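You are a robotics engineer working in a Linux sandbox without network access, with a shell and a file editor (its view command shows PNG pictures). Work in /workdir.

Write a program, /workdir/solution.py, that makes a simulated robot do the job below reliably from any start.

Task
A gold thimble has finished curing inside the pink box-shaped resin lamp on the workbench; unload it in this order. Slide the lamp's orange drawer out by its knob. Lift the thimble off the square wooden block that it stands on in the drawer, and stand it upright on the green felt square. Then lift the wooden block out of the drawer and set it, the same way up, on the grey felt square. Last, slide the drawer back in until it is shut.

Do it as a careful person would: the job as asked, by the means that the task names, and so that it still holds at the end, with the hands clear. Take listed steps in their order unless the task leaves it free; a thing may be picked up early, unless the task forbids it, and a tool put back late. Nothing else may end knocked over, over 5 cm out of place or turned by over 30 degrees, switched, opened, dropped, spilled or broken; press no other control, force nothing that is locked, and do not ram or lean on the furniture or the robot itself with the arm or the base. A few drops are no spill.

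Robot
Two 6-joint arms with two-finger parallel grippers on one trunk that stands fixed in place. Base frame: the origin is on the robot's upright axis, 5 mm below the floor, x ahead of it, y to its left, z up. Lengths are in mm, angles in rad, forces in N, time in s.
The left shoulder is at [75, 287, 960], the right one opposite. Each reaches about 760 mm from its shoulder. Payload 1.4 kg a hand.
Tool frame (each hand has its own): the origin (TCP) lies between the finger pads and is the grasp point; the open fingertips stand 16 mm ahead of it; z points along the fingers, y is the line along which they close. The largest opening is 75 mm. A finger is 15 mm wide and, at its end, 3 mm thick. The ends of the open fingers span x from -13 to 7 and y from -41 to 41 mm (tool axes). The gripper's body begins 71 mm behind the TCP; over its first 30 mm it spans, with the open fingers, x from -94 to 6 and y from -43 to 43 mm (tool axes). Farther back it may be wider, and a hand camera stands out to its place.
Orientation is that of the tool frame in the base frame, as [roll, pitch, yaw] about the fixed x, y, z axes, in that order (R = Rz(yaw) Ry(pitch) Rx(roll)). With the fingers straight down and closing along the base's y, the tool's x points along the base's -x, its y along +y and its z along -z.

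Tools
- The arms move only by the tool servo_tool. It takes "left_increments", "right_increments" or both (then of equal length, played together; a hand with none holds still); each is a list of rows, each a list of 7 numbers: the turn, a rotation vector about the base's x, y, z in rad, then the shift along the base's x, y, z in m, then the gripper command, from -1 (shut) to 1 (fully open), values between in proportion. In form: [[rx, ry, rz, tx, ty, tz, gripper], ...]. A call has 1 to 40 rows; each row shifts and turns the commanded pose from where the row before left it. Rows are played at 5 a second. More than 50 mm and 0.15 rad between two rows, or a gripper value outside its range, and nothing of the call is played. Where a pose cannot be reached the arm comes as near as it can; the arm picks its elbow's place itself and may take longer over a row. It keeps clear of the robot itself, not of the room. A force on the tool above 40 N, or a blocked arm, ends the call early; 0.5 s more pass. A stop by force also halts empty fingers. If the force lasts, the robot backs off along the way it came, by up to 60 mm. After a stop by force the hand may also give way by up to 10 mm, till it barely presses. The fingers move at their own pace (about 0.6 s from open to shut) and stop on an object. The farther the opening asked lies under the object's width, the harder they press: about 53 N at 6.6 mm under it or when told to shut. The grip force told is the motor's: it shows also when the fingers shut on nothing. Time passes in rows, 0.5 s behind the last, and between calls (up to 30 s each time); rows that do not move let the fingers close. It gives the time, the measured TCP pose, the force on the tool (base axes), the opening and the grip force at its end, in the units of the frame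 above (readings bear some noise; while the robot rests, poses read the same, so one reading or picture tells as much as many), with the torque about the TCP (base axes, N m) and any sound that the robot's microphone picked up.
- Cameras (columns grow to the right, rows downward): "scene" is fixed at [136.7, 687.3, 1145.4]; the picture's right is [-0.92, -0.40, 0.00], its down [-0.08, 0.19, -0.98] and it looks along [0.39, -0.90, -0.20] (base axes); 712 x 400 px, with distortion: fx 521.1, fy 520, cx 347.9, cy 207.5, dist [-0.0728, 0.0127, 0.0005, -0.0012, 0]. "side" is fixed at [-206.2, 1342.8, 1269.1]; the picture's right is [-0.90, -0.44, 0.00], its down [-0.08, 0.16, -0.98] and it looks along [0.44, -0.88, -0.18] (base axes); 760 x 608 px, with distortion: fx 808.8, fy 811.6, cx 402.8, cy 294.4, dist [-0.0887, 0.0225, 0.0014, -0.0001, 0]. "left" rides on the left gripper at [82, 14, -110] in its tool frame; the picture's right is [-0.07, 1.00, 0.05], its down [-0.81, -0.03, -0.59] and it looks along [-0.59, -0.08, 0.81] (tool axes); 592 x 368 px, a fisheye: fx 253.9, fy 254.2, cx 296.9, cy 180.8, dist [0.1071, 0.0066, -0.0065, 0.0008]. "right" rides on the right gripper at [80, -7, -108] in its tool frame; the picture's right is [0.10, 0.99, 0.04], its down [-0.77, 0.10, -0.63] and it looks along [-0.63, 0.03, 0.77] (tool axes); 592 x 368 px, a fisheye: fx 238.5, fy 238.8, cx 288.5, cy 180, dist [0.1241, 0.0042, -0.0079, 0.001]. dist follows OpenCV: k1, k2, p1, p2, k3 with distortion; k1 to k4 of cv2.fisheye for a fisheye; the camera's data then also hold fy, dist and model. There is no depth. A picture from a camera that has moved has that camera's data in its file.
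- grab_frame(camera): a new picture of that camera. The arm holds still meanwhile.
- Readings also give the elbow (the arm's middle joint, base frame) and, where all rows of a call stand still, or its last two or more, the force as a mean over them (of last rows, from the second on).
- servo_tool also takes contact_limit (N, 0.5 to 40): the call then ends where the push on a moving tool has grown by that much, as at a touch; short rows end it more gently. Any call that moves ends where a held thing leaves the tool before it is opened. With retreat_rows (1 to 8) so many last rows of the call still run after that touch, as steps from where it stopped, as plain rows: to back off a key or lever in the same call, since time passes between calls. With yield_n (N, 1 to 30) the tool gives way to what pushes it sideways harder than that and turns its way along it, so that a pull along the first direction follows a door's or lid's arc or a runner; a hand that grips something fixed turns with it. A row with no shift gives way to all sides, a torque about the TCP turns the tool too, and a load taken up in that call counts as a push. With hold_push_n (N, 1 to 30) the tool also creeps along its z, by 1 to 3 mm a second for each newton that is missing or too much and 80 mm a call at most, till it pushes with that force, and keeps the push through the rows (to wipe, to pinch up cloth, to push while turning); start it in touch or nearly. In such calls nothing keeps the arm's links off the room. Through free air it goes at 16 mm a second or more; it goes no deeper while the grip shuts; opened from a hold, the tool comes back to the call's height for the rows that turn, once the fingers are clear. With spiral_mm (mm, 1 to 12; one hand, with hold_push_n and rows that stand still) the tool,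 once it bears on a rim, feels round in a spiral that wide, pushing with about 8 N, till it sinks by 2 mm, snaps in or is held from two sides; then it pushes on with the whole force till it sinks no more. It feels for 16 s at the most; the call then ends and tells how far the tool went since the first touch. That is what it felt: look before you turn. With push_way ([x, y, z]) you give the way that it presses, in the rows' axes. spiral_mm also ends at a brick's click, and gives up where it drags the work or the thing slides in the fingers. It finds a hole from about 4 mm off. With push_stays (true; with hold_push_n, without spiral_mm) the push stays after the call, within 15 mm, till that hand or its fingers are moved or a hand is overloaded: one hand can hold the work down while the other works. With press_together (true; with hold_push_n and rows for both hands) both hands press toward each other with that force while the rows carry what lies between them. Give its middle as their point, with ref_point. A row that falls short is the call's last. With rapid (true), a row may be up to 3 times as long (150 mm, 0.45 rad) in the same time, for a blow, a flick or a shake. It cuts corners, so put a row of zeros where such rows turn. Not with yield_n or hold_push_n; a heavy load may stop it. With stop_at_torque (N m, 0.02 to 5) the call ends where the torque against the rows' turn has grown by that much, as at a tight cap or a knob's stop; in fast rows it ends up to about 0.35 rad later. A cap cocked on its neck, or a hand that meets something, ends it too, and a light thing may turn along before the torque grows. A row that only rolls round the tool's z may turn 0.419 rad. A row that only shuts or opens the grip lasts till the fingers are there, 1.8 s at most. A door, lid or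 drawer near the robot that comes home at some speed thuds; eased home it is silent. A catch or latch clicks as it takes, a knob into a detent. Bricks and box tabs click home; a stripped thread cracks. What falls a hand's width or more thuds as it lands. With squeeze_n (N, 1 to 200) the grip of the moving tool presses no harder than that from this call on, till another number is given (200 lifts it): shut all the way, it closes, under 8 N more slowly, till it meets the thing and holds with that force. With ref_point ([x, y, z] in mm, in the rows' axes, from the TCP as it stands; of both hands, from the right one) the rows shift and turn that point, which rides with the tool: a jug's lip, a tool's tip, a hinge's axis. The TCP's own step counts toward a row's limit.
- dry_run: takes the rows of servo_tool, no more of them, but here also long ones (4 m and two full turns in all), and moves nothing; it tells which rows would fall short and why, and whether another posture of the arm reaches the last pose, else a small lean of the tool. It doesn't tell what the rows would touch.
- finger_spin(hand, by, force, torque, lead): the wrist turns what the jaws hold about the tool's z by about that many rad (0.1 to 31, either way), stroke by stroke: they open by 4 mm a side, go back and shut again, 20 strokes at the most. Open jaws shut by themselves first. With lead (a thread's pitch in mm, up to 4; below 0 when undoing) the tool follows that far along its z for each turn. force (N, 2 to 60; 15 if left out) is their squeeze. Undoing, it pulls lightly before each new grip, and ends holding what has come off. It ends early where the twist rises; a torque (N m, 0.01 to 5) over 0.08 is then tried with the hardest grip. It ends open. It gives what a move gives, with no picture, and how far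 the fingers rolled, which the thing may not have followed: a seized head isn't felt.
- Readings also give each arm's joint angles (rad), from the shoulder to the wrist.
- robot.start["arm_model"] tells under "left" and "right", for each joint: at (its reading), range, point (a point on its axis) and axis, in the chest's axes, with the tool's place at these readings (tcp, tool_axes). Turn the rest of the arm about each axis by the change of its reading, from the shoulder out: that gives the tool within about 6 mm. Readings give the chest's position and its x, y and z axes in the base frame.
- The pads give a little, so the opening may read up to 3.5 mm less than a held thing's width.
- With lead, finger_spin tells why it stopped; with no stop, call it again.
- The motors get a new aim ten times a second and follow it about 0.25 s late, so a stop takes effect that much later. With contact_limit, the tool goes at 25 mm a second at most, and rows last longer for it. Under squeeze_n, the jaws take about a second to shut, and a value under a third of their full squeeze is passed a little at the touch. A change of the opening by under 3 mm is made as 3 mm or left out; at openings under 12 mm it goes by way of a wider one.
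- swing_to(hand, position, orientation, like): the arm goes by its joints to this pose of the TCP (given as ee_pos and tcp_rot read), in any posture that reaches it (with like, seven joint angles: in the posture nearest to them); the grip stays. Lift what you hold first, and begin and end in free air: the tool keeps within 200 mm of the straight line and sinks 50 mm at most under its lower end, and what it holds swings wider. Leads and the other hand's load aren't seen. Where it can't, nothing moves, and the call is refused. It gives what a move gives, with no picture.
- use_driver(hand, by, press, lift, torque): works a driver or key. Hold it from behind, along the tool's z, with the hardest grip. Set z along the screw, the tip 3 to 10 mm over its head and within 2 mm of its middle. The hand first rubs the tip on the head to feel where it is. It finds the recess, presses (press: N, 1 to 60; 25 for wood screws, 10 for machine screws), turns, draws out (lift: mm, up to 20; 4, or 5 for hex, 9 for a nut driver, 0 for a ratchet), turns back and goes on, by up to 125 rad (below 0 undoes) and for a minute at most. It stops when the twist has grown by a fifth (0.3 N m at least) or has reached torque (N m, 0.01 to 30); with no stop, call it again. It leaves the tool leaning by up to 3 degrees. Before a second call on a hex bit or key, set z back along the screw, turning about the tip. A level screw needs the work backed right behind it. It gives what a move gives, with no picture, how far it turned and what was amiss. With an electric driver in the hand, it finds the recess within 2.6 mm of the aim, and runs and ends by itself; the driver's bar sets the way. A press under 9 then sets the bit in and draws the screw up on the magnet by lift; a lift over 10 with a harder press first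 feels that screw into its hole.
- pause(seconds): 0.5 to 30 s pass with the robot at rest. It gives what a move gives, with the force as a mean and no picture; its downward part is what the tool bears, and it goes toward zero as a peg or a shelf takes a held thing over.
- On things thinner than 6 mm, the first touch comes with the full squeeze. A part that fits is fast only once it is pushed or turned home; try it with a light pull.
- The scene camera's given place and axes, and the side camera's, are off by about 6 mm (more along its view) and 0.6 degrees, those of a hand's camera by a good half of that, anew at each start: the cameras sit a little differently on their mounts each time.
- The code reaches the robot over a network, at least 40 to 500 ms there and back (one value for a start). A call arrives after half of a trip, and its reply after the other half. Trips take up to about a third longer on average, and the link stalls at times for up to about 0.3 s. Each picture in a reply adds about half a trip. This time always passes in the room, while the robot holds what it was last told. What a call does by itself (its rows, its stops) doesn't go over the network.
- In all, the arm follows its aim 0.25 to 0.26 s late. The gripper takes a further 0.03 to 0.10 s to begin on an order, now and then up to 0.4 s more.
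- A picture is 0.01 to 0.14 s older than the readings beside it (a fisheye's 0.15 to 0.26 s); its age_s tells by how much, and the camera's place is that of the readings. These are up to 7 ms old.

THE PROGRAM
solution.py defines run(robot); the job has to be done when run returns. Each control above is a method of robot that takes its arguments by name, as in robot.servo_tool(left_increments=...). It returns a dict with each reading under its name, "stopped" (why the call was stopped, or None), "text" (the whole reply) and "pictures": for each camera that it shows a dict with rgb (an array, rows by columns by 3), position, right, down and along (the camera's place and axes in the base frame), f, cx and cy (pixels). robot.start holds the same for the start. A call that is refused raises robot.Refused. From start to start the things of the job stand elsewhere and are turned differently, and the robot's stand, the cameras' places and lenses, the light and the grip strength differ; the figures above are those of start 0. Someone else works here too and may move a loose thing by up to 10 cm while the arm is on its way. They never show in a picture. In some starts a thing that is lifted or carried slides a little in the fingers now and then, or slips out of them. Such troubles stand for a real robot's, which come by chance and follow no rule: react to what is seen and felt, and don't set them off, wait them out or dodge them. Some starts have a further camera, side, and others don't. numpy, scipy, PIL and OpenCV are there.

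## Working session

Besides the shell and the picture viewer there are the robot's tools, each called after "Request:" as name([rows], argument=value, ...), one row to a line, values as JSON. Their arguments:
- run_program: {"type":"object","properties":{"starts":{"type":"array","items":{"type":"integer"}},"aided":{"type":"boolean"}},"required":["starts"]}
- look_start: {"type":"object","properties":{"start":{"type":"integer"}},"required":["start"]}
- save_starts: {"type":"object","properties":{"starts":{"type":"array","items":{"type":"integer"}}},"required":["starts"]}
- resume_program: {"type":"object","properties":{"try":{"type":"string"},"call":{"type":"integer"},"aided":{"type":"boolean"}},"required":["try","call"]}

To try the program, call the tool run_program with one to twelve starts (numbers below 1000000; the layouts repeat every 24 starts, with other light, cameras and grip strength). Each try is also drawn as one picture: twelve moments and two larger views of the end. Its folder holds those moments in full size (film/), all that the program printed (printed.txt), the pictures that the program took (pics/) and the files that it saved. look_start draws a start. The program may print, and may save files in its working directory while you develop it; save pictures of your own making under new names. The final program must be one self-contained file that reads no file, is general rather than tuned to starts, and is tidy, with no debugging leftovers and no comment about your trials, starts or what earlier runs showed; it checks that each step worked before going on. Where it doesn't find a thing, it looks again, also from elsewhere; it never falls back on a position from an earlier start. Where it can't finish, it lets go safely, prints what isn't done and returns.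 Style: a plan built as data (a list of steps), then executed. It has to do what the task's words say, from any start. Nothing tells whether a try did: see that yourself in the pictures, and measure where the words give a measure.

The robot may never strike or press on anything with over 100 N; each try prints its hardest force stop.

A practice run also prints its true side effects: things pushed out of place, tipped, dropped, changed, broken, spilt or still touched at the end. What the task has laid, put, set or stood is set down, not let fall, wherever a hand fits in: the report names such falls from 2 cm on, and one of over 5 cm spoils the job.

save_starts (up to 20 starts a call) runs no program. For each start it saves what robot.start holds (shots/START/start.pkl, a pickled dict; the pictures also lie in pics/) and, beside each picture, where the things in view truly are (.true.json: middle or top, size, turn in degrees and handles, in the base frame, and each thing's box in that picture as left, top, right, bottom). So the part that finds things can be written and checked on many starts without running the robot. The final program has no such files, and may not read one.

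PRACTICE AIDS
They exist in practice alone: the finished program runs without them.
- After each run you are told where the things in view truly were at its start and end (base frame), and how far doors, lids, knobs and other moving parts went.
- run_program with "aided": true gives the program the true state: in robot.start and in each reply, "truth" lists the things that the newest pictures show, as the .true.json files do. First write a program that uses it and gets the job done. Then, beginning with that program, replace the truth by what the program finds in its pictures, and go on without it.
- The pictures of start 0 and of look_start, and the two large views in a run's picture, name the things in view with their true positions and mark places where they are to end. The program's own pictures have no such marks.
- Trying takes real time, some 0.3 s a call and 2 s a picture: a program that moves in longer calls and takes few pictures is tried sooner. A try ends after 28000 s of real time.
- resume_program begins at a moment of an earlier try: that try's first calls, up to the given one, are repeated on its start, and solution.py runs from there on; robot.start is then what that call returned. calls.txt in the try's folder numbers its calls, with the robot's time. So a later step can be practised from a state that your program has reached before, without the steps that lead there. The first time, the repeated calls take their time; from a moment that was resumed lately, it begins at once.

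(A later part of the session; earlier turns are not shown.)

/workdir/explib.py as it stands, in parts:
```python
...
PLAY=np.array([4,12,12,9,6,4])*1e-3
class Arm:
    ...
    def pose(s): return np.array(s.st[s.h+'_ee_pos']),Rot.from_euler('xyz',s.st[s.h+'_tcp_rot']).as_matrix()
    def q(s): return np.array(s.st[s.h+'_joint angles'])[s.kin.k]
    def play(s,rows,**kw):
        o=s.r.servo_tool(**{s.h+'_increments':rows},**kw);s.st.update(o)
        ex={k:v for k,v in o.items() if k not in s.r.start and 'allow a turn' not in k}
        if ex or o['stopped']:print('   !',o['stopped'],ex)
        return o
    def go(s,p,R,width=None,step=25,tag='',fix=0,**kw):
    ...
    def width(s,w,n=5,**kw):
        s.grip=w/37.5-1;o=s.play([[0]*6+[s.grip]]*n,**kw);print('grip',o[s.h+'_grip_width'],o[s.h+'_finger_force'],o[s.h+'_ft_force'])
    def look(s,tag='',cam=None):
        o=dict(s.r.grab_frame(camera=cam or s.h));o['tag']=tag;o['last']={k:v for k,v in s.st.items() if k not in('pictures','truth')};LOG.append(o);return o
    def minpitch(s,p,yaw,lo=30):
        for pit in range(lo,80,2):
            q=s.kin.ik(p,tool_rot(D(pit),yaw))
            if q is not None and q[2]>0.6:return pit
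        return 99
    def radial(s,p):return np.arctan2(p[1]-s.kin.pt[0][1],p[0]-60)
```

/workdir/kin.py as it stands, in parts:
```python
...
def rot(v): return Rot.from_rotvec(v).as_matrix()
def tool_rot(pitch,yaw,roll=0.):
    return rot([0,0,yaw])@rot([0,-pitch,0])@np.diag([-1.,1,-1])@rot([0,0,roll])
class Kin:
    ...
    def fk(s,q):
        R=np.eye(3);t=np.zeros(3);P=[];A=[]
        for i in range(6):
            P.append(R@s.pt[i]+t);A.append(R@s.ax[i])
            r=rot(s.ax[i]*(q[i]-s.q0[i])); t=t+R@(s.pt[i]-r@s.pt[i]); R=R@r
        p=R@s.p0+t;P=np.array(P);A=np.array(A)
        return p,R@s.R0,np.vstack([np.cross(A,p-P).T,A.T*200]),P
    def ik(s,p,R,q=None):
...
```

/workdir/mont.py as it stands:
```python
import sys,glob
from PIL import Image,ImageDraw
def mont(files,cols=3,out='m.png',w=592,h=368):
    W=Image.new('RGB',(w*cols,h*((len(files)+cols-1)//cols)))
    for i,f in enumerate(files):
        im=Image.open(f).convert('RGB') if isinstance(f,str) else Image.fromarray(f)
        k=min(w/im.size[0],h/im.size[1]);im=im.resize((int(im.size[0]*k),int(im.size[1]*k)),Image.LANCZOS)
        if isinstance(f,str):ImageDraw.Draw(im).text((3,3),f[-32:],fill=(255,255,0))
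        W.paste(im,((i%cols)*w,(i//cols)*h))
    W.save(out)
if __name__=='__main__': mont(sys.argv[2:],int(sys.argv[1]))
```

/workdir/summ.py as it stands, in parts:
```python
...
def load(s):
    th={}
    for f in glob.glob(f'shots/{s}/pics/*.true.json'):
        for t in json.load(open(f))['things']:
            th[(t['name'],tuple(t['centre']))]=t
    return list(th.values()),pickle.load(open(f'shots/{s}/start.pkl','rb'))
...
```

```bash
cd /workdir; grep -v "mean force\|None {'stops so" runs/005_start1/printed.txt | cut -c1-210 | head -28; grep -v "mean force\|None {'stops so" runs/005_start18/printed.txt | cut -c1-210 | head -24; cat > show.py <<'E'
import pickle,sys,cv2,numpy as np
from mont import mont
LOG=pickle.load(open(f'runs/{sys.argv[1]}/log.pkl','rb'))[0]
ims=[]
for i in ([int(a) for a in sys.argv[2:]] or range(len(LOG))):
    o=LOG[i];c,p=list(o['pictures'].items())[0];im=p['rgb']
    if c in('left','right'):im=im[::-1,::-1]
    im=im.copy();cv2.putText(im,f"{i} {c} {o['tag']}",(5,15),0,0.5,(0,255,255),1);ims.append(im)
mont(ims,3)
E
python3 show.py 005_start1 4 5 6 9 10 12 13 17 18
```

```text
park left t 2.8 [ 380.  240. 1050.] err [ 0.6 -0.5 -1.5] [-0.2  0.1  0.1] F [-3.1, 2.2, -1.7] w 75.0
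park right t 5.9 [ 380. -240. 1050.] err [-2.1 -0.5 -0.8] [-0.2  0.1 -0. ] F [4.3, 1.5, 3.9] w 75.0
 left t 9.3 [523.   3. 967.] err [-1.8 -0.9  2. ] [ 0.4  0.  -0.2] F [-8.4, 8.4, -3.5] w 75.0
 left t 10.9 [568.   7. 922.] err [ 2.   1.6 -0.2] [-0.4 -0.3  0.2] F [-7.9, 6.2, -0.7] w 75.0
  fix left t 11.8 [568.   7. 922.] err [ 0.2 -0.1  0. ] [ 0.3  0.4 -0.1] F [-0.9, 1.1, -0.2] w 75.0
 left t 13.7 [593.  10. 897.] err [ 0.3 -0.8  0.7] [-0.1 -0.   0.2] F [-9.7, 6.4, -1.9] w 50.0
grip 21.4 26.3 [1.8, -0.7, 0.4]
pull left t 21.4 [495.   1. 897.] err [ 3.2 -1.6 -1.6] [-0.7 -0.7  0. ] F [6.1, -4.0, -1.2] w 21.4
pull2 left t 23.7 [481.  -0. 897.] err [-3.6  2.  -0.6] [0.4 0.7 0.6] F [8.5, -7.5, -1.1] w 21.3
grip 60.2 0.1 [-0.3, 1.0, -0.4]
 left t 27.7 [463.   1. 956.] err [-4.2 -2.8  5. ] [ 0.4  0.5 -0.9] F [-2.1, 4.6, -3.8] w 75.0
 left t 29.3 [ 487.    0. 1004.] err [-0.6  1.4  1.5] [-0.1 -0.  -0. ] F [5.0, -4.7, 4.0] w 75.0
park left t 32.4 [ 380.  240. 1050.] err [-1.1  1.8 -3.2] [0.1 0.4 0.4] F [4.1, -0.3, 1.4] w 75.0
thimble {'name': 'thimble', 'centre': [555.0, 8.0, 908.0], 'size': [20.0, 19.0, 22.0], 'yaw': -85.0, 'tilt': 0, 'foot_top_z': [896.0, 919.0]} 38
 right t 36.9 [505.   4. 984.] err [1.8 1.  1.4] [-0.1 -0.   0.3] F [-10.1, -8.4, -5.2] w 75.0
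 right t 38.5 [545.   7. 949.] err [2.2 0.3 2.6] [ 0.8 -0.8 -0.1] F [2.8, 2.1, 1.6] w 75.0
  fix right t 39.3 [545.   7. 949.] err [-2.8 -0.6 -1.8] [-0.6  0.6 -0.1] F [-5.8, -4.5, -3.2] w 75.0
 right t 41.2 [555.   8. 914.] err [ 0.2 -0.2 -2.1] [-0.1  0.2  0.1] F [5.3, 3.4, 2.9] w 55.0
  fix right t 42.1 [555.   8. 914.] err [ 0.2 -0.1 -2.9] [-0.1  0.2 -0.1] F [-4.4, -1.6, -1.7] w 55.0
  fix right t 42.9 [555.   8. 914.] err [-1.5  0.6 -2.4] [0.1 0.5 0.5] F [6.8, 4.8, 0.7] w 55.0
grip 49.3 16.1 [-3.5, -3.7, -0.1]
 right t 48.4 [547.   7. 949.] err [ 3.9 -0.9  4. ] [-0.1 -1.1 -0.5] F [-5.4, -5.2, -4.0] w 49.3
 right t 52.9 [ 435. -229.  953.] err [ 0.8  0.2 -0.5] [ 0.5 -0.   0. ] F [5.2, 2.5, 0.9] w 49.1
 right t 55.2 [ 455. -229.  907.] err [-1.1 -1.8 -3.1] [-0.3  0.4 -0.2] F [-2.8, 0.0, -0.4] w 49.1
  fix right t 56.0 [ 455. -229.  907.] err [0.  3.1 3.7] [0.4 0.1 0.2] F [-0.6, -1.1, -5.2] w 49.1
   ! stopped in row 1 (right hand): the force on the tool changed by as much as was asked; the commanded pose now lies on the row's line, as far along as the tool got {'stopped in row 1 (right hand)': "the forc
down right t 57.6 [ 455. -229.  872.] err [ 1.2  3.4 39.8] [ 0.5 -0.3  0. ] F [3.4, 1.8, 0.6] w 49.1
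[{'name': 'thimble', 'centre': [460.0, -225.0, 912.0], 'size': [20.0, 19.0, 22.0], 'yaw': -81.0, 'tilt': 6, 'foot_top_z': [900.0, 924.0]}]
park left t 2.6 [ 380.  240. 1050.] err [-0.6 -0.5  0.1] [0.2 0.1 0. ] F [2.3, 0.0, 0.7] w 75.0
park right t 5.6 [ 380. -240. 1050.] err [ 1.1  0.6 -2.3] [0.2 0.  0. ] F [-1.1, 0.9, -0.7] w 75.0
 left t 9.1 [560.  15. 969.] err [ 1.6 -0.8  1. ] [-0.2 -0.4 -0.1] F [-8.7, 7.3, -2.6] w 75.0
 left t 10.7 [605.  13. 924.] err [1.2 1.5 0.7] [-0.1 -0.3  0.1] F [-9.5, 5.8, -1.2] w 75.0
  fix left t 11.6 [605.  13. 924.] err [-1.  -1.8 -0. ] [-0.1  0.2 -0.2] F [-1.5, 2.0, 0.7] w 75.0
 left t 13.6 [630.  12. 899.] err [-1.4  2.5  0.3] [ 0.   0.3 -0.1] F [-13.1, 8.2, -1.6] w 50.0
  fix left t 14.5 [630.  12. 899.] err [-0.1 -0.2 -0.1] [ 0.2 -0.1  0.2] F [-8.2, 5.5, -0.4] w 50.0
grip 21.4 27.0 [-3.1, 2.0, 0.2]
pull left t 22.3 [532.  16. 899.] err [12.1  1.1  0.1] [-0.9 -2.1  1. ] F [10.7, -3.9, -2.3] w 21.4
pull2 left t 25.1 [518.  17. 899.] err [ 1.2  2.2 -0.2] [-0.4 -0.1  0.7] F [8.0, -3.1, -1.3] w 21.4
grip 60.4 0.1 [1.0, -0.4, -1.0]
 left t 28.6 [488.  22. 954.] err [ 4.9 -5.5  5.8] [-0.4 -0.2 -0.5] F [6.3, -3.2, -0.8] w 75.0
 left t 30.1 [ 524.   16. 1006.] err [-1.   1.1  0.1] [-0.5 -0.1 -0.2] F [-11.5, 7.9, -5.7] w 75.0
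park left t 33.3 [ 380.  240. 1050.] err [-2.3 -0.5 -3.7] [0.3 0.  0. ] F [4.8, -1.6, 3.6] w 75.0
thimble {'name': 'thimble', 'centre': [629.0, 20.0, 910.0], 'size': [20.0, 19.0, 23.0], 'yaw': -95.0, 'tilt': 0, 'foot_top_z': [898.0, 921.0]} 54
 right t 38.2 [579.  22. 986.] err [-2.3 -1.1  1.6] [-0.3  0.3 -0. ] F [-6.5, -6.0, -2.1] w 75.0
 right t 39.8 [619.  20. 951.] err [ 2.5  2.3 12.1] [ 0.9 -1.6  0.2] F [-15.1, -8.6, -1.2] w 75.0
  fix right t 40.8 [619.  20. 951.] err [ 2.7  2.5 12. ] [ 0.8 -1.2  0.1] F [-1.0, 0.0, 3.0] w 75.0
 right t 43.0 [629.  20. 916.] err [13.  13.4 44.5] [ 3.7 -6.7  0.6] F [-6.6, -2.9, 8.7] w 55.1
  fix right t 44.0 [629.  20. 916.] err [16.1 14.3 41.8] [ 3.3 -5.8  0.4] F [-10.5, -4.7, 10.8] w 55.1
  fix right t 45.1 [629.  20. 916.] err [17.2 13.7 39.8] [ 3.3 -6.2  0.5] F [-1.4, 2.9, 18.1] w 55.1
grip 0.0 20.7 [-0.3, -0.8, 12.8]
 right t 52.7 [621.  20. 951.] err [10.6 10.   5.3] [ 1.7 -2.9 -0.3] F [2.0, 0.9, 15.0] w 0.0
   ! stopped in row 3 (right hand): the force on the tool passed its limit at 40 N (the readings are from after the stop); the commanded pose is now the measured one {'stops so far': '1, the hardest at 40 N', '
```

View /workdir/m.png

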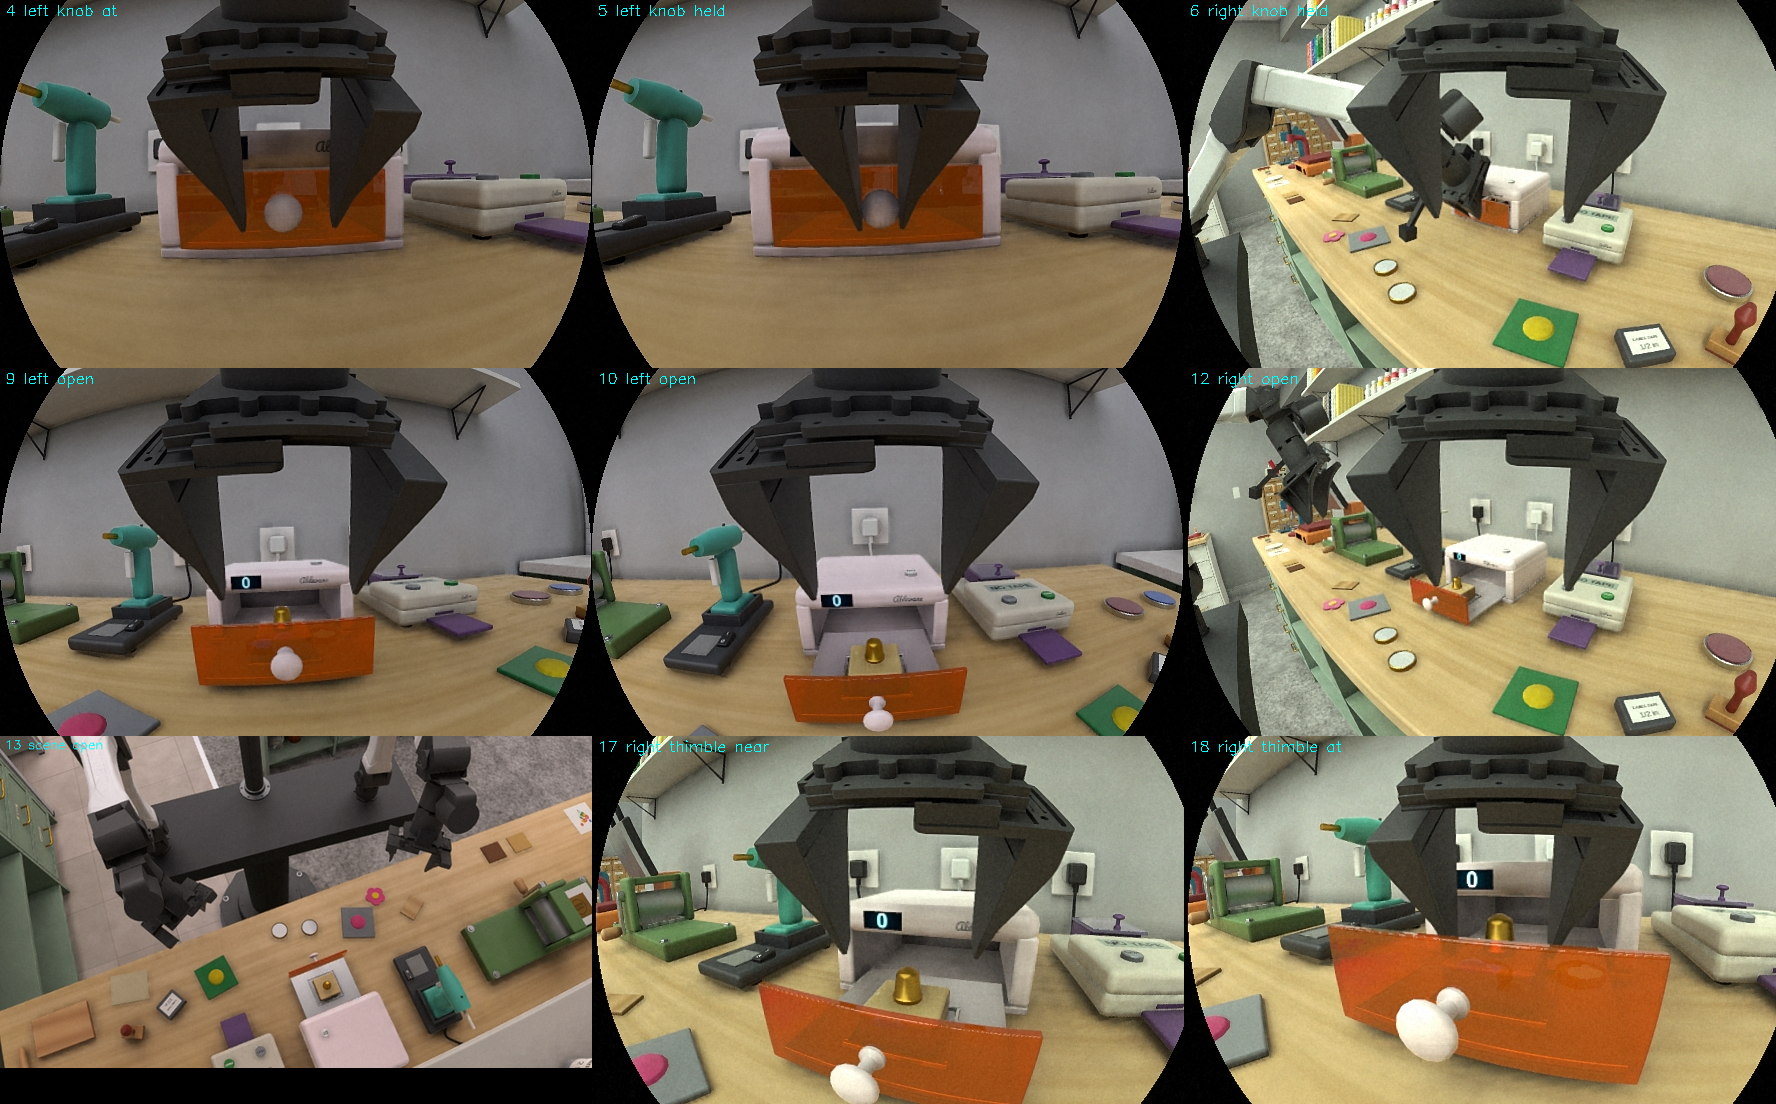

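```bash
cd /workdir; cat > tr.py <<'E'
import pickle,sys
LOG=pickle.load(open(f'runs/{sys.argv[1]}/log.pkl','rb'))[0];last=None
for i,o in enumerate(LOG[:int(sys.argv[2])]):
    x=[(t['name'][-5:],t['centre'],t.get('now',t.get('yaw')),t.get('tilt')) for t in sorted(o['truth'],key=lambda t:t['name']) if t['name'] in('resin lamp','resin lamp tray','thimble')]
    if x!=last:print(i,o['tag'],x)
    last=x
E
python3 tr.py 005_start18 20;python3 tr.py 005_start1 12; python3 show.py 005_start18 5 7 8 9 10 12
```

```text
0 survey [(' tray', [704.0, 10.0, 880.0], 0.0, None), ('imble', [710.0, 9.0, 910.0], -92.0, 0)]
2 knob far [(' lamp', [740.0, 8.0, 906.0], -92.0, 0), (' tray', [704.0, 10.0, 880.0], 0.0, None), ('imble', [710.0, 9.0, 910.0], -92.0, 0)]
5 knob held [(' lamp', [740.0, 9.0, 906.0], -92.0, 0), (' tray', [704.0, 10.0, 880.0], 0.0, None), ('imble', [710.0, 10.0, 910.0], -92.0, 0)]
7 pulled [(' lamp', [666.0, 17.0, 906.0], -92.0, 0), (' tray', [619.0, 19.0, 880.0], 11.4, None), ('imble', [624.0, 18.0, 910.0], -92.0, 0)]
8 pulled [(' lamp', [665.0, 17.0, 906.0], -92.0, 0), (' tray', [594.0, 20.0, 880.0], 35.3, None), ('imble', [600.0, 19.0, 910.0], -92.0, 0)]
9 open [(' lamp', [694.0, 14.0, 906.0], -95.0, 0), (' tray', [623.0, 20.0, 880.0], 35.6, None), ('imble', [629.0, 20.0, 910.0], -95.0, 0)]
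11 open [(' tray', [623.0, 20.0, 880.0], 35.6, None), ('imble', [629.0, 20.0, 910.0], -95.0, 0)]
16 thimble far [(' lamp', [694.0, 14.0, 906.0], -95.0, 0), (' tray', [623.0, 20.0, 880.0], 35.6, None), ('imble', [629.0, 20.0, 910.0], -95.0, 0)]
17 thimble near [(' lamp', [697.0, 14.0, 906.0], -96.0, 0), (' tray', [626.0, 21.0, 880.0], 35.7, None), ('imble', [631.0, 20.0, 910.0], -96.0, 0)]
18 thimble at [(' lamp', [719.0, 13.0, 906.0], -102.0, 0), (' tray', [649.0, 28.0, 880.0], 35.7, None), ('imble', [654.0, 27.0, 910.0], -102.0, 0)]
0 survey [(' tray', [666.0, 16.0, 878.0], 0.0, None)]
2 knob far [(' lamp', [702.0, 19.0, 904.0], -85.0, 0), (' tray', [666.0, 16.0, 878.0], 0.0, None), ('imble', [672.0, 16.0, 908.0], -85.0, 0)]
4 knob at [(' lamp', [702.0, 19.0, 904.0], -85.0, 0), (' tray', [666.0, 16.0, 878.0], 0.0, None)]
5 knob held [(' lamp', [702.0, 18.0, 904.0], -85.0, 0), (' tray', [667.0, 15.0, 878.0], -0.0, None)]
7 pulled [(' lamp', [702.0, 18.0, 904.0], -85.0, 0), (' tray', [570.0, 6.0, 878.0], 96.7, None)]
8 pulled [(' lamp', [689.0, 19.0, 904.0], -85.0, 0), (' tray', [549.0, 8.0, 878.0], 105.0, None)]
9 open [(' lamp', [689.0, 19.0, 904.0], -85.0, 0), (' tray', [549.0, 8.0, 878.0], 105.0, None), ('imble', [555.0, 8.0, 908.0], -85.0, 0)]
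11 open [(' tray', [549.0, 8.0, 878.0], 105.0, None), ('imble', [555.0, 8.0, 908.0], -85.0, 0)]
```

View /workdir/m.png

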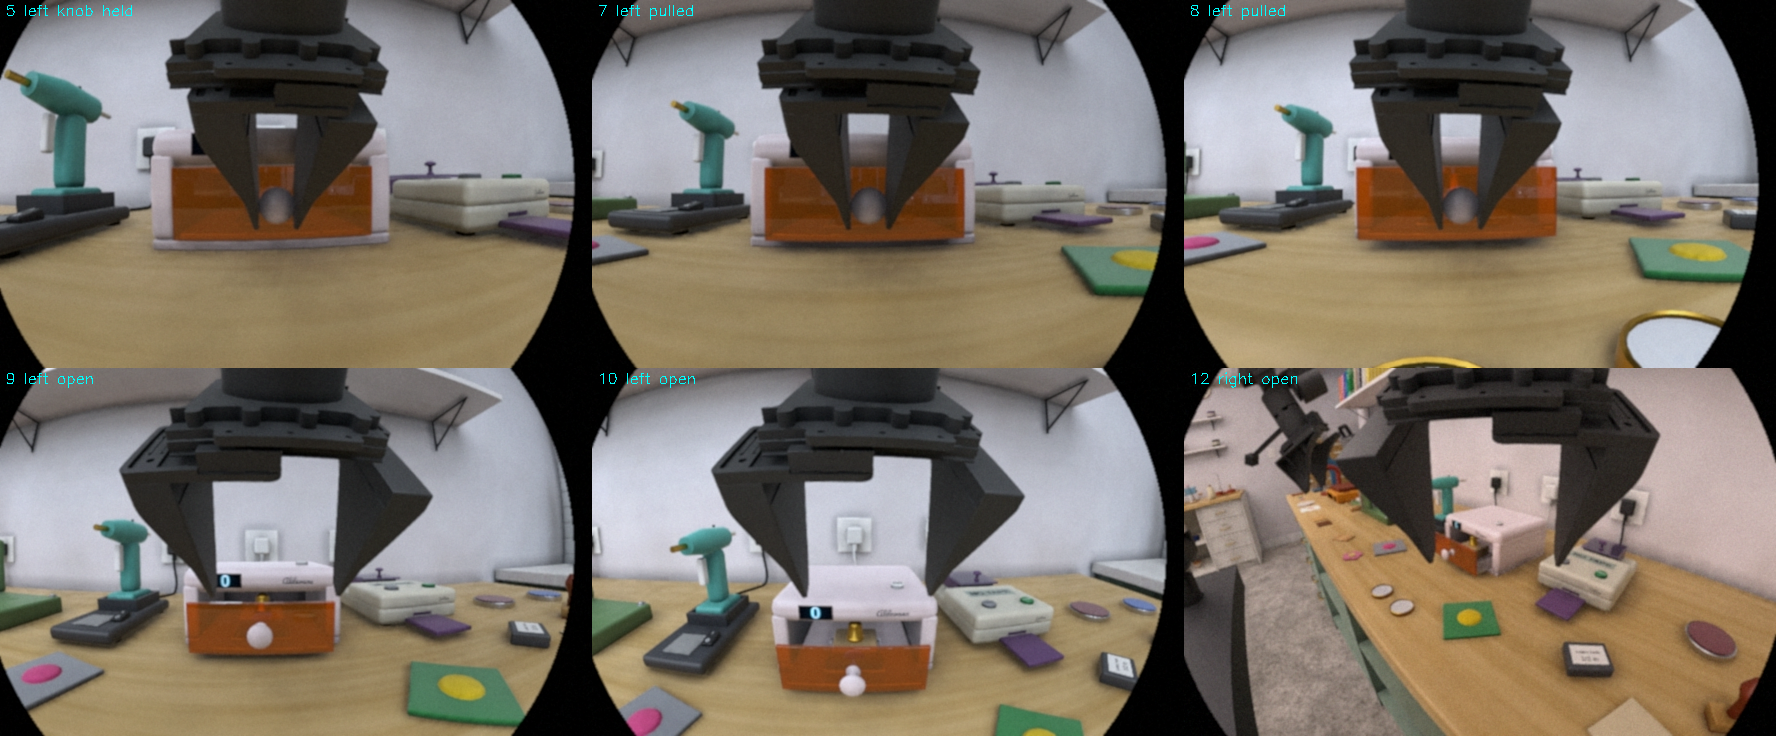

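```bash
cd /workdir
cat > a1.py <<'E'
import pickle,numpy as np
from kin import *
np.set_printoptions(linewidth=200,suppress=True,precision=2)
for s in (0,3,7):
    LOG,MOV,st=pickle.load(open(f'runs/004_start{s}/log.pkl','rb'))
    for h in('left','right'):
        k=Kin(st['arm_model'][h],np.array(st['chest position']))
        M=[m for m in MOV if m['h']==h]
        E=np.array([m['qm']-m['qc'] for m in M])
        T=np.array([k.fk(m['qm'])[2].T@np.r_[np.array(m['o'][h+'_ft_force'])/1000,np.array(m['o'][h+'_wrist_torque'])/200] for m in M])
        print(s,h,np.array([np.polyfit(E[:,j],T[:,j],1)[0] for j in range(6)]),np.array([np.corrcoef(E[:,j],T[:,j])[0,1] for j in range(6)]),np.array([np.polyfit(E[:,j],T[:,j],1)[1] for j in range(6)]),T.std(0))
E
python3 a1.py
```

```text
0 left [ 60.   -11.13 103.5  -64.49 -12.53  11.04] [ 0.51 -0.2   0.8  -0.57 -0.45  0.51] [ 0.04  0.15 -0.39  0.08 -0.01  0.02] [0.45 0.63 1.43 0.99 0.15 0.08]
0 right [ 73.56 -26.29 116.48 -88.69 -12.94  11.6 ] [ 0.59 -0.44  0.79 -0.66 -0.42  0.62] [-0.03  0.25  0.15  0.52  0.01 -0.02] [0.51 0.71 1.69 1.19 0.18 0.11]
3 left [  63.01  -42.45  147.92 -122.5   -10.76   16.49] [ 0.4  -0.56  0.8  -0.68 -0.29  0.39] [-0.06  0.28 -0.7   0.02 -0.   -0.04] [0.62 0.92 1.81 1.51 0.19 0.18]
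3 right [ 61.15 -33.87  88.21 -81.97  -7.18  15.32] [ 0.39 -0.46  0.67 -0.62 -0.23  0.53] [ 0.02  0.15  0.15  0.39 -0.05  0.  ] [0.51 0.79 1.66 1.21 0.19 0.13]
7 left [ 49.75 -48.3   60.6  -84.21 -10.57  11.75] [ 0.62 -0.56  0.48 -0.51 -0.42  0.66] [-0.12  0.17 -0.1  -0.03  0.02 -0.05] [0.33 1.05 1.96 1.6  0.12 0.09]
7 right [ 49.59 -23.2   85.73 -88.88  -9.26  13.69] [ 0.48 -0.31  0.53 -0.53 -0.46  0.67] [-0.16  0.23  0.01  0.02  0.02 -0.02] [0.37 0.8  1.75 1.27 0.13 0.11]
```

```bash
cd /workdir; cat > a1.py <<'E'
import pickle,numpy as np
from kin import *
np.set_printoptions(linewidth=200,suppress=True,precision=2)
for s in (0,3,7):
    LOG,MOV,st=pickle.load(open(f'runs/004_start{s}/log.pkl','rb'))
    for h in('left','right'):
        k=Kin(st['arm_model'][h],np.array(st['chest position']))
        M=[m for m in MOV if m['h']==h]
        F=np.concatenate([m['o'][h+'_ft_force'] for m in M]);out=[]
        for mode in(0,1):
            A=[]
            for m in M:
                J=k.fk(m['qm'])[2];J=np.vstack([J[:3]/1000,J[3:]/200])
                G=np.linalg.inv(J.T)[:3] if mode==0 else np.linalg.pinv(J[:3].T)
                A.append(np.c_[G*(m['qm']-m['qc']),np.eye(3)])
            A=np.vstack(A);x=np.linalg.lstsq(A,F,rcond=None)[0];out+=[x[:6],np.std(A@x-F).round(2)]
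        print(s,h,*out)
E
python3 a1.py
```

```text
0 left [12.65 14.43 14.99 -2.03 45.95 -2.61] 2.31 [  19.85   39.93  171.54   32.66 -210.57 -395.1 ] 1.59
0 right [ 46.6   48.35  15.71  10.01  40.51 -21.18] 2.13 [ 105.7    37.05  194.01   33.23 -168.25 -757.47] 1.95
3 left [31.61 46.99 23.61 -4.1  29.27  0.71] 2.27 [ 58.26  20.92 259.17 -12.32 -76.57 -94.88] 2.39
3 right [38.12 80.94 -5.75 35.5  24.44 -5.28] 2.12 [ 67.49  72.95 176.81  62.19  23.97 188.09] 2.27
7 left [ 41.74  80.35 -20.37  44.82 -12.91  17.99] 2.95 [-115.31   20.86  115.51  -26.01   54.42 1918.04] 3.42
7 right [ 9.21 55.2  -8.03 29.21 14.11 28.5 ] 2.85 [ -55.11   53.75  147.64   39.48   40.37 1297.49] 2.65
```

```bash
cd /workdir; sed -i "s/and 'allow a turn' not in k}/and 'allow a turn' not in k and 'mean force' not in k and 'stop' not in k}/" explib.py; cat > exp2.py <<'E'
def job(robot):
    st=dict(robot.start)
    tr=[t for t in robot.start['truth'] if t['name']=='resin lamp tray'][0]
    kn=np.array(tr['handles'][0]);ax=np.array(tr['axis']);ax/=np.linalg.norm(ax);yaw=np.arctan2(-ax[1],-ax[0]);Z=np.array([0,0,1.]);left=np.cross(Z,-ax)
    L=Arm(robot,'left',st);Rr=Arm(robot,'right',st)
    def park(A,tag):
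        sg=1 if A is L else -1
        A.go([380,sg*240,1050],tool_rot(D(30),-sg*D(35)),width=75,tag='park');return A.look(tag)
    def tell(o):print('      TRUTH',[(t['name'][-5:],t['centre'],t.get('now',t.get('yaw')),t.get('tilt')) for t in sorted(o['truth'],key=lambda t:t['name']) if t['name'] in('resin lamp','resin lamp tray','thimble','printing block')])
    other=lambda A:'right' if A is L else 'left'
    park(L,'survey');park(Rr,'survey')
    def hold():
        P=kn-ax*50+left*50+Z*55;y=min(L.radial(P),yaw-D(28))
        R=tool_rot(D(L.minpitch(P+Z*30+ax*10,y,45)),y);g=P-R@[7,0,16]
        L.go(g+Z*40+ax*40,R,width=0);L.go(g+Z*8,R,fix=1);L.look('hold above');q0=L.q()
        for i in range(2):
            o=L.play([[0]*6+[-1]]*12,hold_push_n=14,push_way=[0,0,-1],push_stays=True);print('press',L.pose()[0]-g,o['left_ft_force'],o['left_wrist_torque'],(L.q()-q0).round(3))
        tell(L.look('hold'));return g,R
    hg,hR=hold()
    A=Rr
    for th in range(44,70,2):
        R=rot(-ax*D(40))@tool_rot(D(th),yaw);g=kn-R[:,2]*5;q=A.kin.ik(g,R)
        if q is not None and q[2]>0.6:break
    print('theta',th,q,R[:,2])
    up=rot(-ax*D(40))@Z
    A.go(g+ax*90+up*50,R);A.look('knob far')
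    A.go(g+ax*35+up*20,R,fix=1);A.look('knob near')
    A.go(g,R,step=8,width=45,fix=2);A.look('knob at');A.width(0,squeeze_n=30);A.look('knob held');A.look('knob held',other(A));A.look('knob held','scene')
    for d in(30,70,100):
        o=A.go(g+ax*d,R,step=6,tag='pull');print('     holder',L.pose()[0]-hg,o['left_ft_force']);tell(A.look('pulled'))
    A.look('pulled','left')
    A.width(50)
    A.go(A.pose()[0]+ax*20+up*50,R,width=75);A.look('open')
    L.go(L.pose()[0]+Z*40,hR,tag='unhold');L.go(hg+Z*45,hR,tag='unhold');tell(L.look('unhold'));L.go(hg+Z*80+ax*80+left*60,hR);park(L,'open')
    park(A,'open')
    for name,A in(('thimble',Rr),('printing block',L)):
        o=A.look('before')
        t=[t for t in o['truth'] if t['name']==name][0];c=np.array(t['centre']);g=c.copy();hh=23 if A is Rr else 25;g[2]=t['foot_top_z'][0]+hh
        y=yaw if A is L else (yaw+A.radial(c))/2
        g[:2]-=4*np.array([np.cos(y),np.sin(y)])
        pit=A.minpitch(g+Z*25,y,36);R=tool_rot(D(pit),y);print(name,pit)
        A.go(g+ax*90+Z*80,tool_rot(D(pit-8),y));A.look(name+' far')
        A.go(g+ax*20+Z*35,R,fix=1);A.look(name+' near')
        A.go(g,R,step=6,fix=2,width=75 if A is L else 45);A.look(name+' at');A.look(name+' at',other(A))
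        A.width(0,squeeze_n=20);A.look(name+' held')
        A.go(g+Z*(55 if A is L else 35)+ax*12,R,step=8);tell(A.look(name+' lifted'))
        fe=sorted([t for t in st['truth'] if t['name']=='felt patch'],key=lambda t:t['centre'][1])[-1 if A is L else 0]
        f=np.array(fe['centre']);f[2]=fe['foot_top_z'][1]+hh
        R=tool_rot(D(min(pit,45)),A.radial(f))
        A.go([f[0]-20,f[1],A.pose()[0][2]],R,step=15);o=A.look(name+' over')
        fe=sorted([t for t in o['truth'] if t['name']=='felt patch'],key=lambda t:t['centre'][1])[-1 if A is L else 0];f[:2]=fe['centre'][:2];print(fe)
        A.go(f+Z*25,R,step=10);A.look(name+' low');A.look(name+' low',other(A))
        A.go(f-Z*8,R,step=3,tag='down');tell(A.look(name+' down'))
        A.width(75);A.look(name+' released')
        A.go(A.pose()[0]+Z*50-R[:,2]*20,R,step=10);tell(A.look(name+' after'))
        park(A,name+' park')
def run(robot):
    try:job(robot)
    except Exception as e:print('EXC',repr(e))
    finally:pickle.dump((LOG,dict(robot.start)),open('log.pkl','wb'));print(' '*3000)
E
cat kin.py explib.py exp2.py > solution.py
```

```text
(no output)
```

Request:
run_program(starts=[18,2,11,13], aided=true)

```text
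start 18: the program ran to its end; ended at 42 s after 34 calls; force stops 0; side effects: uv lamp is still touched; print block was dragged, not carried; thimble was dragged, not carried; picture: runs/006_start18/film.png
truly, at the start (base frame, mm): resin lamp tray middle [704.0, 10.0, 880.0], slid to 0.0 (shut 0.0, open 105.0); thimble middle [710.0, 9.0, 910.0], turned -92.0 degrees; felt patch middle [479.0, -119.0, 864.0], turned 141.0 degrees; printing block middle [710.0, 9.0, 886.0], turned -92.0 degrees; felt patch middle [524.0, 218.0, 864.0], turned 160.0 degrees; resin pendant middle [417.0, 40.0, 865.0], turned -45.0 degrees; felt flower middle [432.0, 236.0, 864.0], turned -90.0 degrees; resin pendant middle [420.0, -26.0, 865.0], turned -151.0 degrees; wooden tag middle [456.0, 383.0, 864.0], turned -150.0 degrees; tape cassette middle [517.0, -286.0, 869.0], turned -54.0 degrees; chipboard tag middle [451.0, -378.0, 863.0], turned -113.0 degrees; glue gun dock power switch middle [646.0, 202.0, 886.0], turned to -10.0 degrees (shut -10.0, open 10.0); glue gun trigger middle [697.0, 230.0, 961.0], slid to -0.0 (shut 0.0, open 9.0); glue gun dock middle [692.0, 230.0, 881.0], turned -92.0 degrees; label printer text key middle [663.0, -174.0, 913.0], slid to -0.0 (shut 0.0, open 3.0); glue gun middle [722.0, 229.0, 950.0], turned -92.0 degrees
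truly, at the end (base frame, mm): resin lamp tray middle [610.0, -2.0, 880.0], slid to 47.3 (shut 0.0, open 105.0); thimble middle [616.0, -2.0, 910.0], turned -94.0 degrees; felt patch middle [479.0, -119.0, 864.0], turned 141.0 degrees; printing block middle [616.0, -2.0, 886.0], turned -94.0 degrees; felt patch middle [524.0, 218.0, 864.0], turned 160.0 degrees; resin lamp middle [693.0, -7.0, 906.0], turned -94.0 degrees; resin pendant middle [420.0, -26.0, 865.0], turned -151.0 degrees; resin pendant middle [417.0, 40.0, 865.0], turned -45.0 degrees; resin lamp start key middle [650.0, -54.0, 953.0], slid to -0.0 (shut 0.0, open 3.0); resin lamp cord middle [864.0, 0.0, 887.0]; glue gun middle [722.0, 229.0, 950.0], turned -92.0 degrees; glue gun trigger middle [697.0, 230.0, 961.0], slid to -0.0 (shut 0.0, open 9.0); glue gun dock power switch middle [646.0, 202.0, 886.0], turned to -10.0 degrees (shut -10.0, open 10.0); glue gun dock middle [692.0, 230.0, 881.0], turned -92.0 degrees; resin lamp plug middle [948.0, 1.0, 981.0], turned -92.0 degrees; label printer text key middle [663.0, -174.0, 913.0], slid to -0.0 (shut 0.0, open 3.0)
truly, parts that move: resin lamp tray slides from 0 (shut) to 105 (open) mm: 0 at the start, 0 to 47.3 on the way, 47.3 at the end; glue gun dock power switch turns from -10 (shut) to 10 (open) degrees: -10 at the start, -10 to -10 on the way, -10 at the end; glue gun trigger slides from 0 (shut) to 9 (open) mm: -0 at the start, -0 to -0 on the way, -0 at the end; label printer text key slides from 0 (shut) to 3 (open) mm: -0 at the start, -0 to -0 on the way, -0 at the end; label printer print key slides from 0 (shut) to 3 (open) mm: -0 at the start, -0 to -0 on the way, -0 at the end; resin lamp start key slides from 0 (shut)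 to 3 (open) mm: -0 at the start, -0 to -0 on the way, -0 at the end

start 2: the program ran to its end; ended at 86 s after 73 calls; force stops 1, the hardest at 51 N; side effects: uv lamp is still touched; print block was dragged, not carried; thimble was dragged, not carried; picture: runs/006_start2/film.png
truly, at the start (base frame, mm): resin lamp tray middle [669.0, -110.0, 876.0], slid to 0.0 (shut 0.0, open 105.0); thimble middle [674.0, -111.0, 904.0], turned -95.0 degrees; felt patch middle [383.0, -257.0, 859.0], turned 39.0 degrees; printing block middle [674.0, -111.0, 882.0], turned -95.0 degrees; felt patch middle [520.0, 7.0, 859.0], turned 144.0 degrees; resin pendant middle [395.0, -140.0, 860.0], turned -41.0 degrees; felt flower middle [421.0, 135.0, 859.0], turned -96.0 degrees; resin pendant middle [392.0, -57.0, 860.0], turned -66.0 degrees; wooden tag middle [462.0, 216.0, 859.0], turned -62.0 degrees; tape cassette middle [460.0, -375.0, 865.0], turned -143.0 degrees; chipboard tag middle [353.0, -472.0, 858.0], turned -93.0 degrees; glue gun dock power switch middle [621.0, 85.0, 881.0], turned to -10.0 degrees (shut -10.0, open 10.0); label printer text key middle [619.0, -292.0, 908.0], slid to -0.0 (shut 0.0, open 3.0); resin lamp start key middle [660.0, -160.0, 948.0], slid to -0.0 (shut 0.0, open 3.0); label printer print key middle [613.0, -361.0, 908.0], slid to -0.0 (shut 0.0, open 3.0); glue gun trigger middle [673.0, 110.0, 956.0], slid to -0.0 (shut 0.0, open 9.0)
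truly, at the end (base frame, mm): resin lamp tray middle [703.0, -128.0, 876.0], slid to 0.0 (shut 0.0, open 105.0); thimble middle [707.0, -129.0, 904.0], turned -102.0 degrees; felt patch middle [383.0, -257.0, 859.0], turned 39.0 degrees; printing block middle [707.0, -129.0, 882.0], turned -102.0 degrees; felt patch middle [518.0, 8.0, 859.0], turned 144.0 degrees; resin lamp start key middle [688.0, -176.0, 948.0], slid to -0.0 (shut 0.0, open 3.0); resin lamp middle [738.0, -135.0, 902.0], turned -102.0 degrees; label printer text key middle [619.0, -292.0, 908.0], slid to -0.0 (shut 0.0, open 3.0); glue gun dock power switch middle [621.0, 85.0, 881.0], turned to -10.0 degrees (shut -10.0, open 10.0); resin pendant middle [395.0, -140.0, 860.0], turned -41.0 degrees; glue gun trigger middle [673.0, 110.0, 956.0], slid to -0.0 (shut 0.0, open 9.0); label printer middle [653.0, -330.0, 883.0], turned -95.0 degrees; glue gun middle [698.0, 108.0, 946.0], turned -95.0 degrees; glue gun dock middle [668.0, 111.0, 877.0], turned -95.0 degrees; tape cassette middle [460.0, -375.0, 865.0], turned -143.0 degrees; label printer lid middle [738.0, -337.0, 912.0], turned to -0.0 degrees (shut 0.0, open 100.0)
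truly, parts that move: resin lamp tray slides from 0 (shut) to 105 (open) mm: 0 at the start, 0 to 0 on the way, 0 at the end; glue gun dock power switch turns from -10 (shut) to 10 (open) degrees: -10 at the start, -10 to -10 on the way, -10 at the end; label printer text key slides from 0 (shut) to 3 (open) mm: -0 at the start, -0 to -0 on the way, -0 at the end; resin lamp start key slides from 0 (shut) to 3 (open) mm: -0 at the start, -0 to -0 on the way, -0 at the end; label printer print key slides from 0 (shut) to 3 (open) mm: -0 at the start, -0 to -0 on the way, -0 at the end; glue gun trigger slides from 0 (shut) to 9 (open) mm: -0 at the start, -0 to -0 on the way, -0 at the end; embosser crank turns from 0 (shut) to 1080 (open) degrees: 0 at the start, 0 to 0 on the way, 0 at the end; label printer lid turns from 0 (shut) to 100 (open) degrees: -0 at the start, -0 to -0 on the way, -0 at the end

start 11: the program ran to its end; ended at 38 s after 34 calls; force stops 0; side effects: uv lamp is still touched; picture: runs/006_start11/film.png
truly, at the start (base frame, mm): resin lamp tray middle [753.0, 48.0, 888.0], slid to 0.0 (shut 0.0, open 105.0); felt patch middle [583.0, -201.0, 872.0], turned 24.0 degrees; printing block middle [758.0, 48.0, 894.0], turned -83.0 degrees; felt patch middle [534.0, 200.0, 872.0], turned 73.0 degrees; felt flower middle [447.0, 221.0, 872.0], turned -85.0 degrees; resin pendant middle [481.0, -36.0, 873.0], turned -34.0 degrees; resin pendant middle [482.0, 41.0, 873.0], turned -125.0 degrees; wooden tag middle [428.0, 348.0, 872.0], turned -107.0 degrees
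truly, at the end (base frame, mm): resin lamp tray middle [770.0, 50.0, 888.0], slid to 0.0 (shut 0.0, open 105.0); felt patch middle [583.0, -201.0, 872.0], turned 24.0 degrees; printing block middle [775.0, 51.0, 894.0], turned -83.0 degrees; felt patch middle [534.0, 200.0, 872.0], turned 73.0 degrees; resin lamp middle [805.0, 55.0, 914.0], turned -83.0 degrees; resin lamp start key middle [772.0, 0.0, 961.0], slid to -0.0 (shut 0.0, open 3.0); resin pendant middle [481.0, -36.0, 873.0], turned -34.0 degrees; resin pendant middle [482.0, 41.0, 873.0], turned -125.0 degrees; glue gun dock power switch middle [665.0, 229.0, 894.0], turned to -10.0 degrees (shut -10.0, open 10.0); glue gun trigger middle [712.0, 264.0, 969.0], slid to -0.0 (shut 0.0, open 9.0); glue gun middle [737.0, 267.0, 958.0], turned -83.0 degrees; glue gun dock middle [707.0, 264.0, 889.0], turned -83.0 degrees; label printer text key middle [741.0, -140.0, 921.0], slid to -0.0 (shut 0.0, open 3.0); resin lamp cord middle [950.0, 83.0, 890.0]; resin lamp plug middle [995.0, 77.0, 989.0], turned -83.0 degrees; label printer print key middle [749.0, -209.0, 921.0], slid to -0.0 (shut 0.0, open 3.0)
truly, parts that move: resin lamp tray slides from 0 (shut) to 105 (open) mm: 0 at the start, 0 to 0 on the way, 0 at the end; glue gun dock power switch turns from -10 (shut) to 10 (open) degrees: -10 at the start, -10 to -10 on the way, -10 at the end; glue gun trigger slides from 0 (shut) to 9 (open) mm: -0 at the start, -0 to -0 on the way, -0 at the end; embosser crank turns from 0 (shut) to 1080 (open) degrees: 0 at the start, 0 to 0 on the way, 0 at the end; label printer print key slides from 0 (shut) to 3 (open) mm: -0 at the start, -0 to -0 on the way, -0 at the end; resin lamp start key slides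 from 0 (shut) to 3 (open) mm: -0 at the start, -0 to -0 on the way, -0 at the end; label printer text key slides from 0 (shut) to 3 (open) mm: -0 at the start, -0 to -0 on the way, -0 at the end

start 13: the program ran to its end; ended at 34 s after 30 calls; force stops 0; side effects: uv lamp is still touched; print block was dragged, not carried; thimble was dragged, not carried; picture: runs/006_start13/film.png
truly, at the start (base frame, mm): resin lamp tray middle [671.0, 57.0, 871.0], slid to 0.0 (shut 0.0, open 105.0); thimble middle [677.0, 57.0, 900.0], turned -88.0 degrees; felt patch middle [407.0, -197.0, 854.0], turned -136.0 degrees; printing block middle [677.0, 57.0, 877.0], turned -88.0 degrees; felt patch middle [486.0, 258.0, 854.0], turned 105.0 degrees; resin pendant middle [387.0, 72.0, 855.0], turned -67.0 degrees; felt flower middle [380.0, 271.0, 854.0], turned -92.0 degrees; resin pendant middle [394.0, -5.0, 855.0], turned -135.0 degrees; wooden tag middle [414.0, 359.0, 854.0], turned -95.0 degrees; glue gun dock power switch middle [601.0, 245.0, 876.0], turned to -10.0 degrees (shut -10.0, open 10.0); tape cassette middle [520.0, -250.0, 860.0], turned -109.0 degrees; chipboard tag middle [441.0, -375.0, 853.0], turned -64.0 degrees; glue gun trigger middle [650.0, 276.0, 951.0], slid to -0.0 (shut 0.0, open 9.0); glue gun dock middle [645.0, 276.0, 872.0], turned -88.0 degrees; glue gun middle [675.0, 277.0, 941.0], turned -88.0 degrees; resin lamp start key middle [669.0, 7.0, 943.0], slid to -0.0 (shut 0.0, open 3.0)
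truly, at the end (base frame, mm): resin lamp tray middle [571.0, 55.0, 871.0], slid to 98.5 (shut 0.0, open 105.0); thimble middle [577.0, 55.0, 900.0], turned -89.0 degrees; felt patch middle [407.0, -197.0, 854.0], turned -136.0 degrees; printing block middle [577.0, 55.0, 877.0], turned -89.0 degrees; felt patch middle [486.0, 258.0, 854.0], turned 105.0 degrees; resin lamp middle [705.0, 58.0, 897.0], turned -89.0 degrees; resin lamp start key middle [667.0, 7.0, 943.0], slid to -0.0 (shut 0.0, open 3.0); resin pendant middle [394.0, -5.0, 855.0], turned -135.0 degrees; resin pendant middle [387.0, 72.0, 855.0], turned -67.0 degrees; glue gun middle [675.0, 277.0, 941.0], turned -88.0 degrees; glue gun trigger middle [650.0, 276.0, 951.0], slid to -0.0 (shut 0.0, open 9.0); resin lamp cord middle [860.0, 72.0, 873.0]; glue gun dock power switch middle [601.0, 245.0, 876.0], turned to -10.0 degrees (shut -10.0, open 10.0); glue gun dock middle [645.0, 276.0, 872.0], turned -88.0 degrees; resin lamp plug middle [915.0, 64.0, 972.0], turned -88.0 degrees; label printer text key middle [643.0, -129.0, 903.0], slid to -0.0 (shut 0.0, open 3.0)
truly, parts that move: resin lamp tray slides from 0 (shut) to 105 (open) mm: 0 at the start, 0 to 98.5 on the way, 98.5 at the end; glue gun dock power switch turns from -10 (shut) to 10 (open) degrees: -10 at the start, -10 to -10 on the way, -10 at the end; glue gun trigger slides from 0 (shut) to 9 (open) mm: -0 at the start, -0 to -0 on the way, -0 at the end; resin lamp start key slides from 0 (shut) to 3 (open) mm: -0 at the start, -0 to -0 on the way, -0 at the end; label printer print key slides from 0 (shut) to 3 (open) mm: -0 at the start, -0 to -0 on the way, -0 at the end; label printer text key slides from 0 (shut)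 to 3 (open) mm: -0 at the start, -0 to -0 on the way, -0 at the end
```

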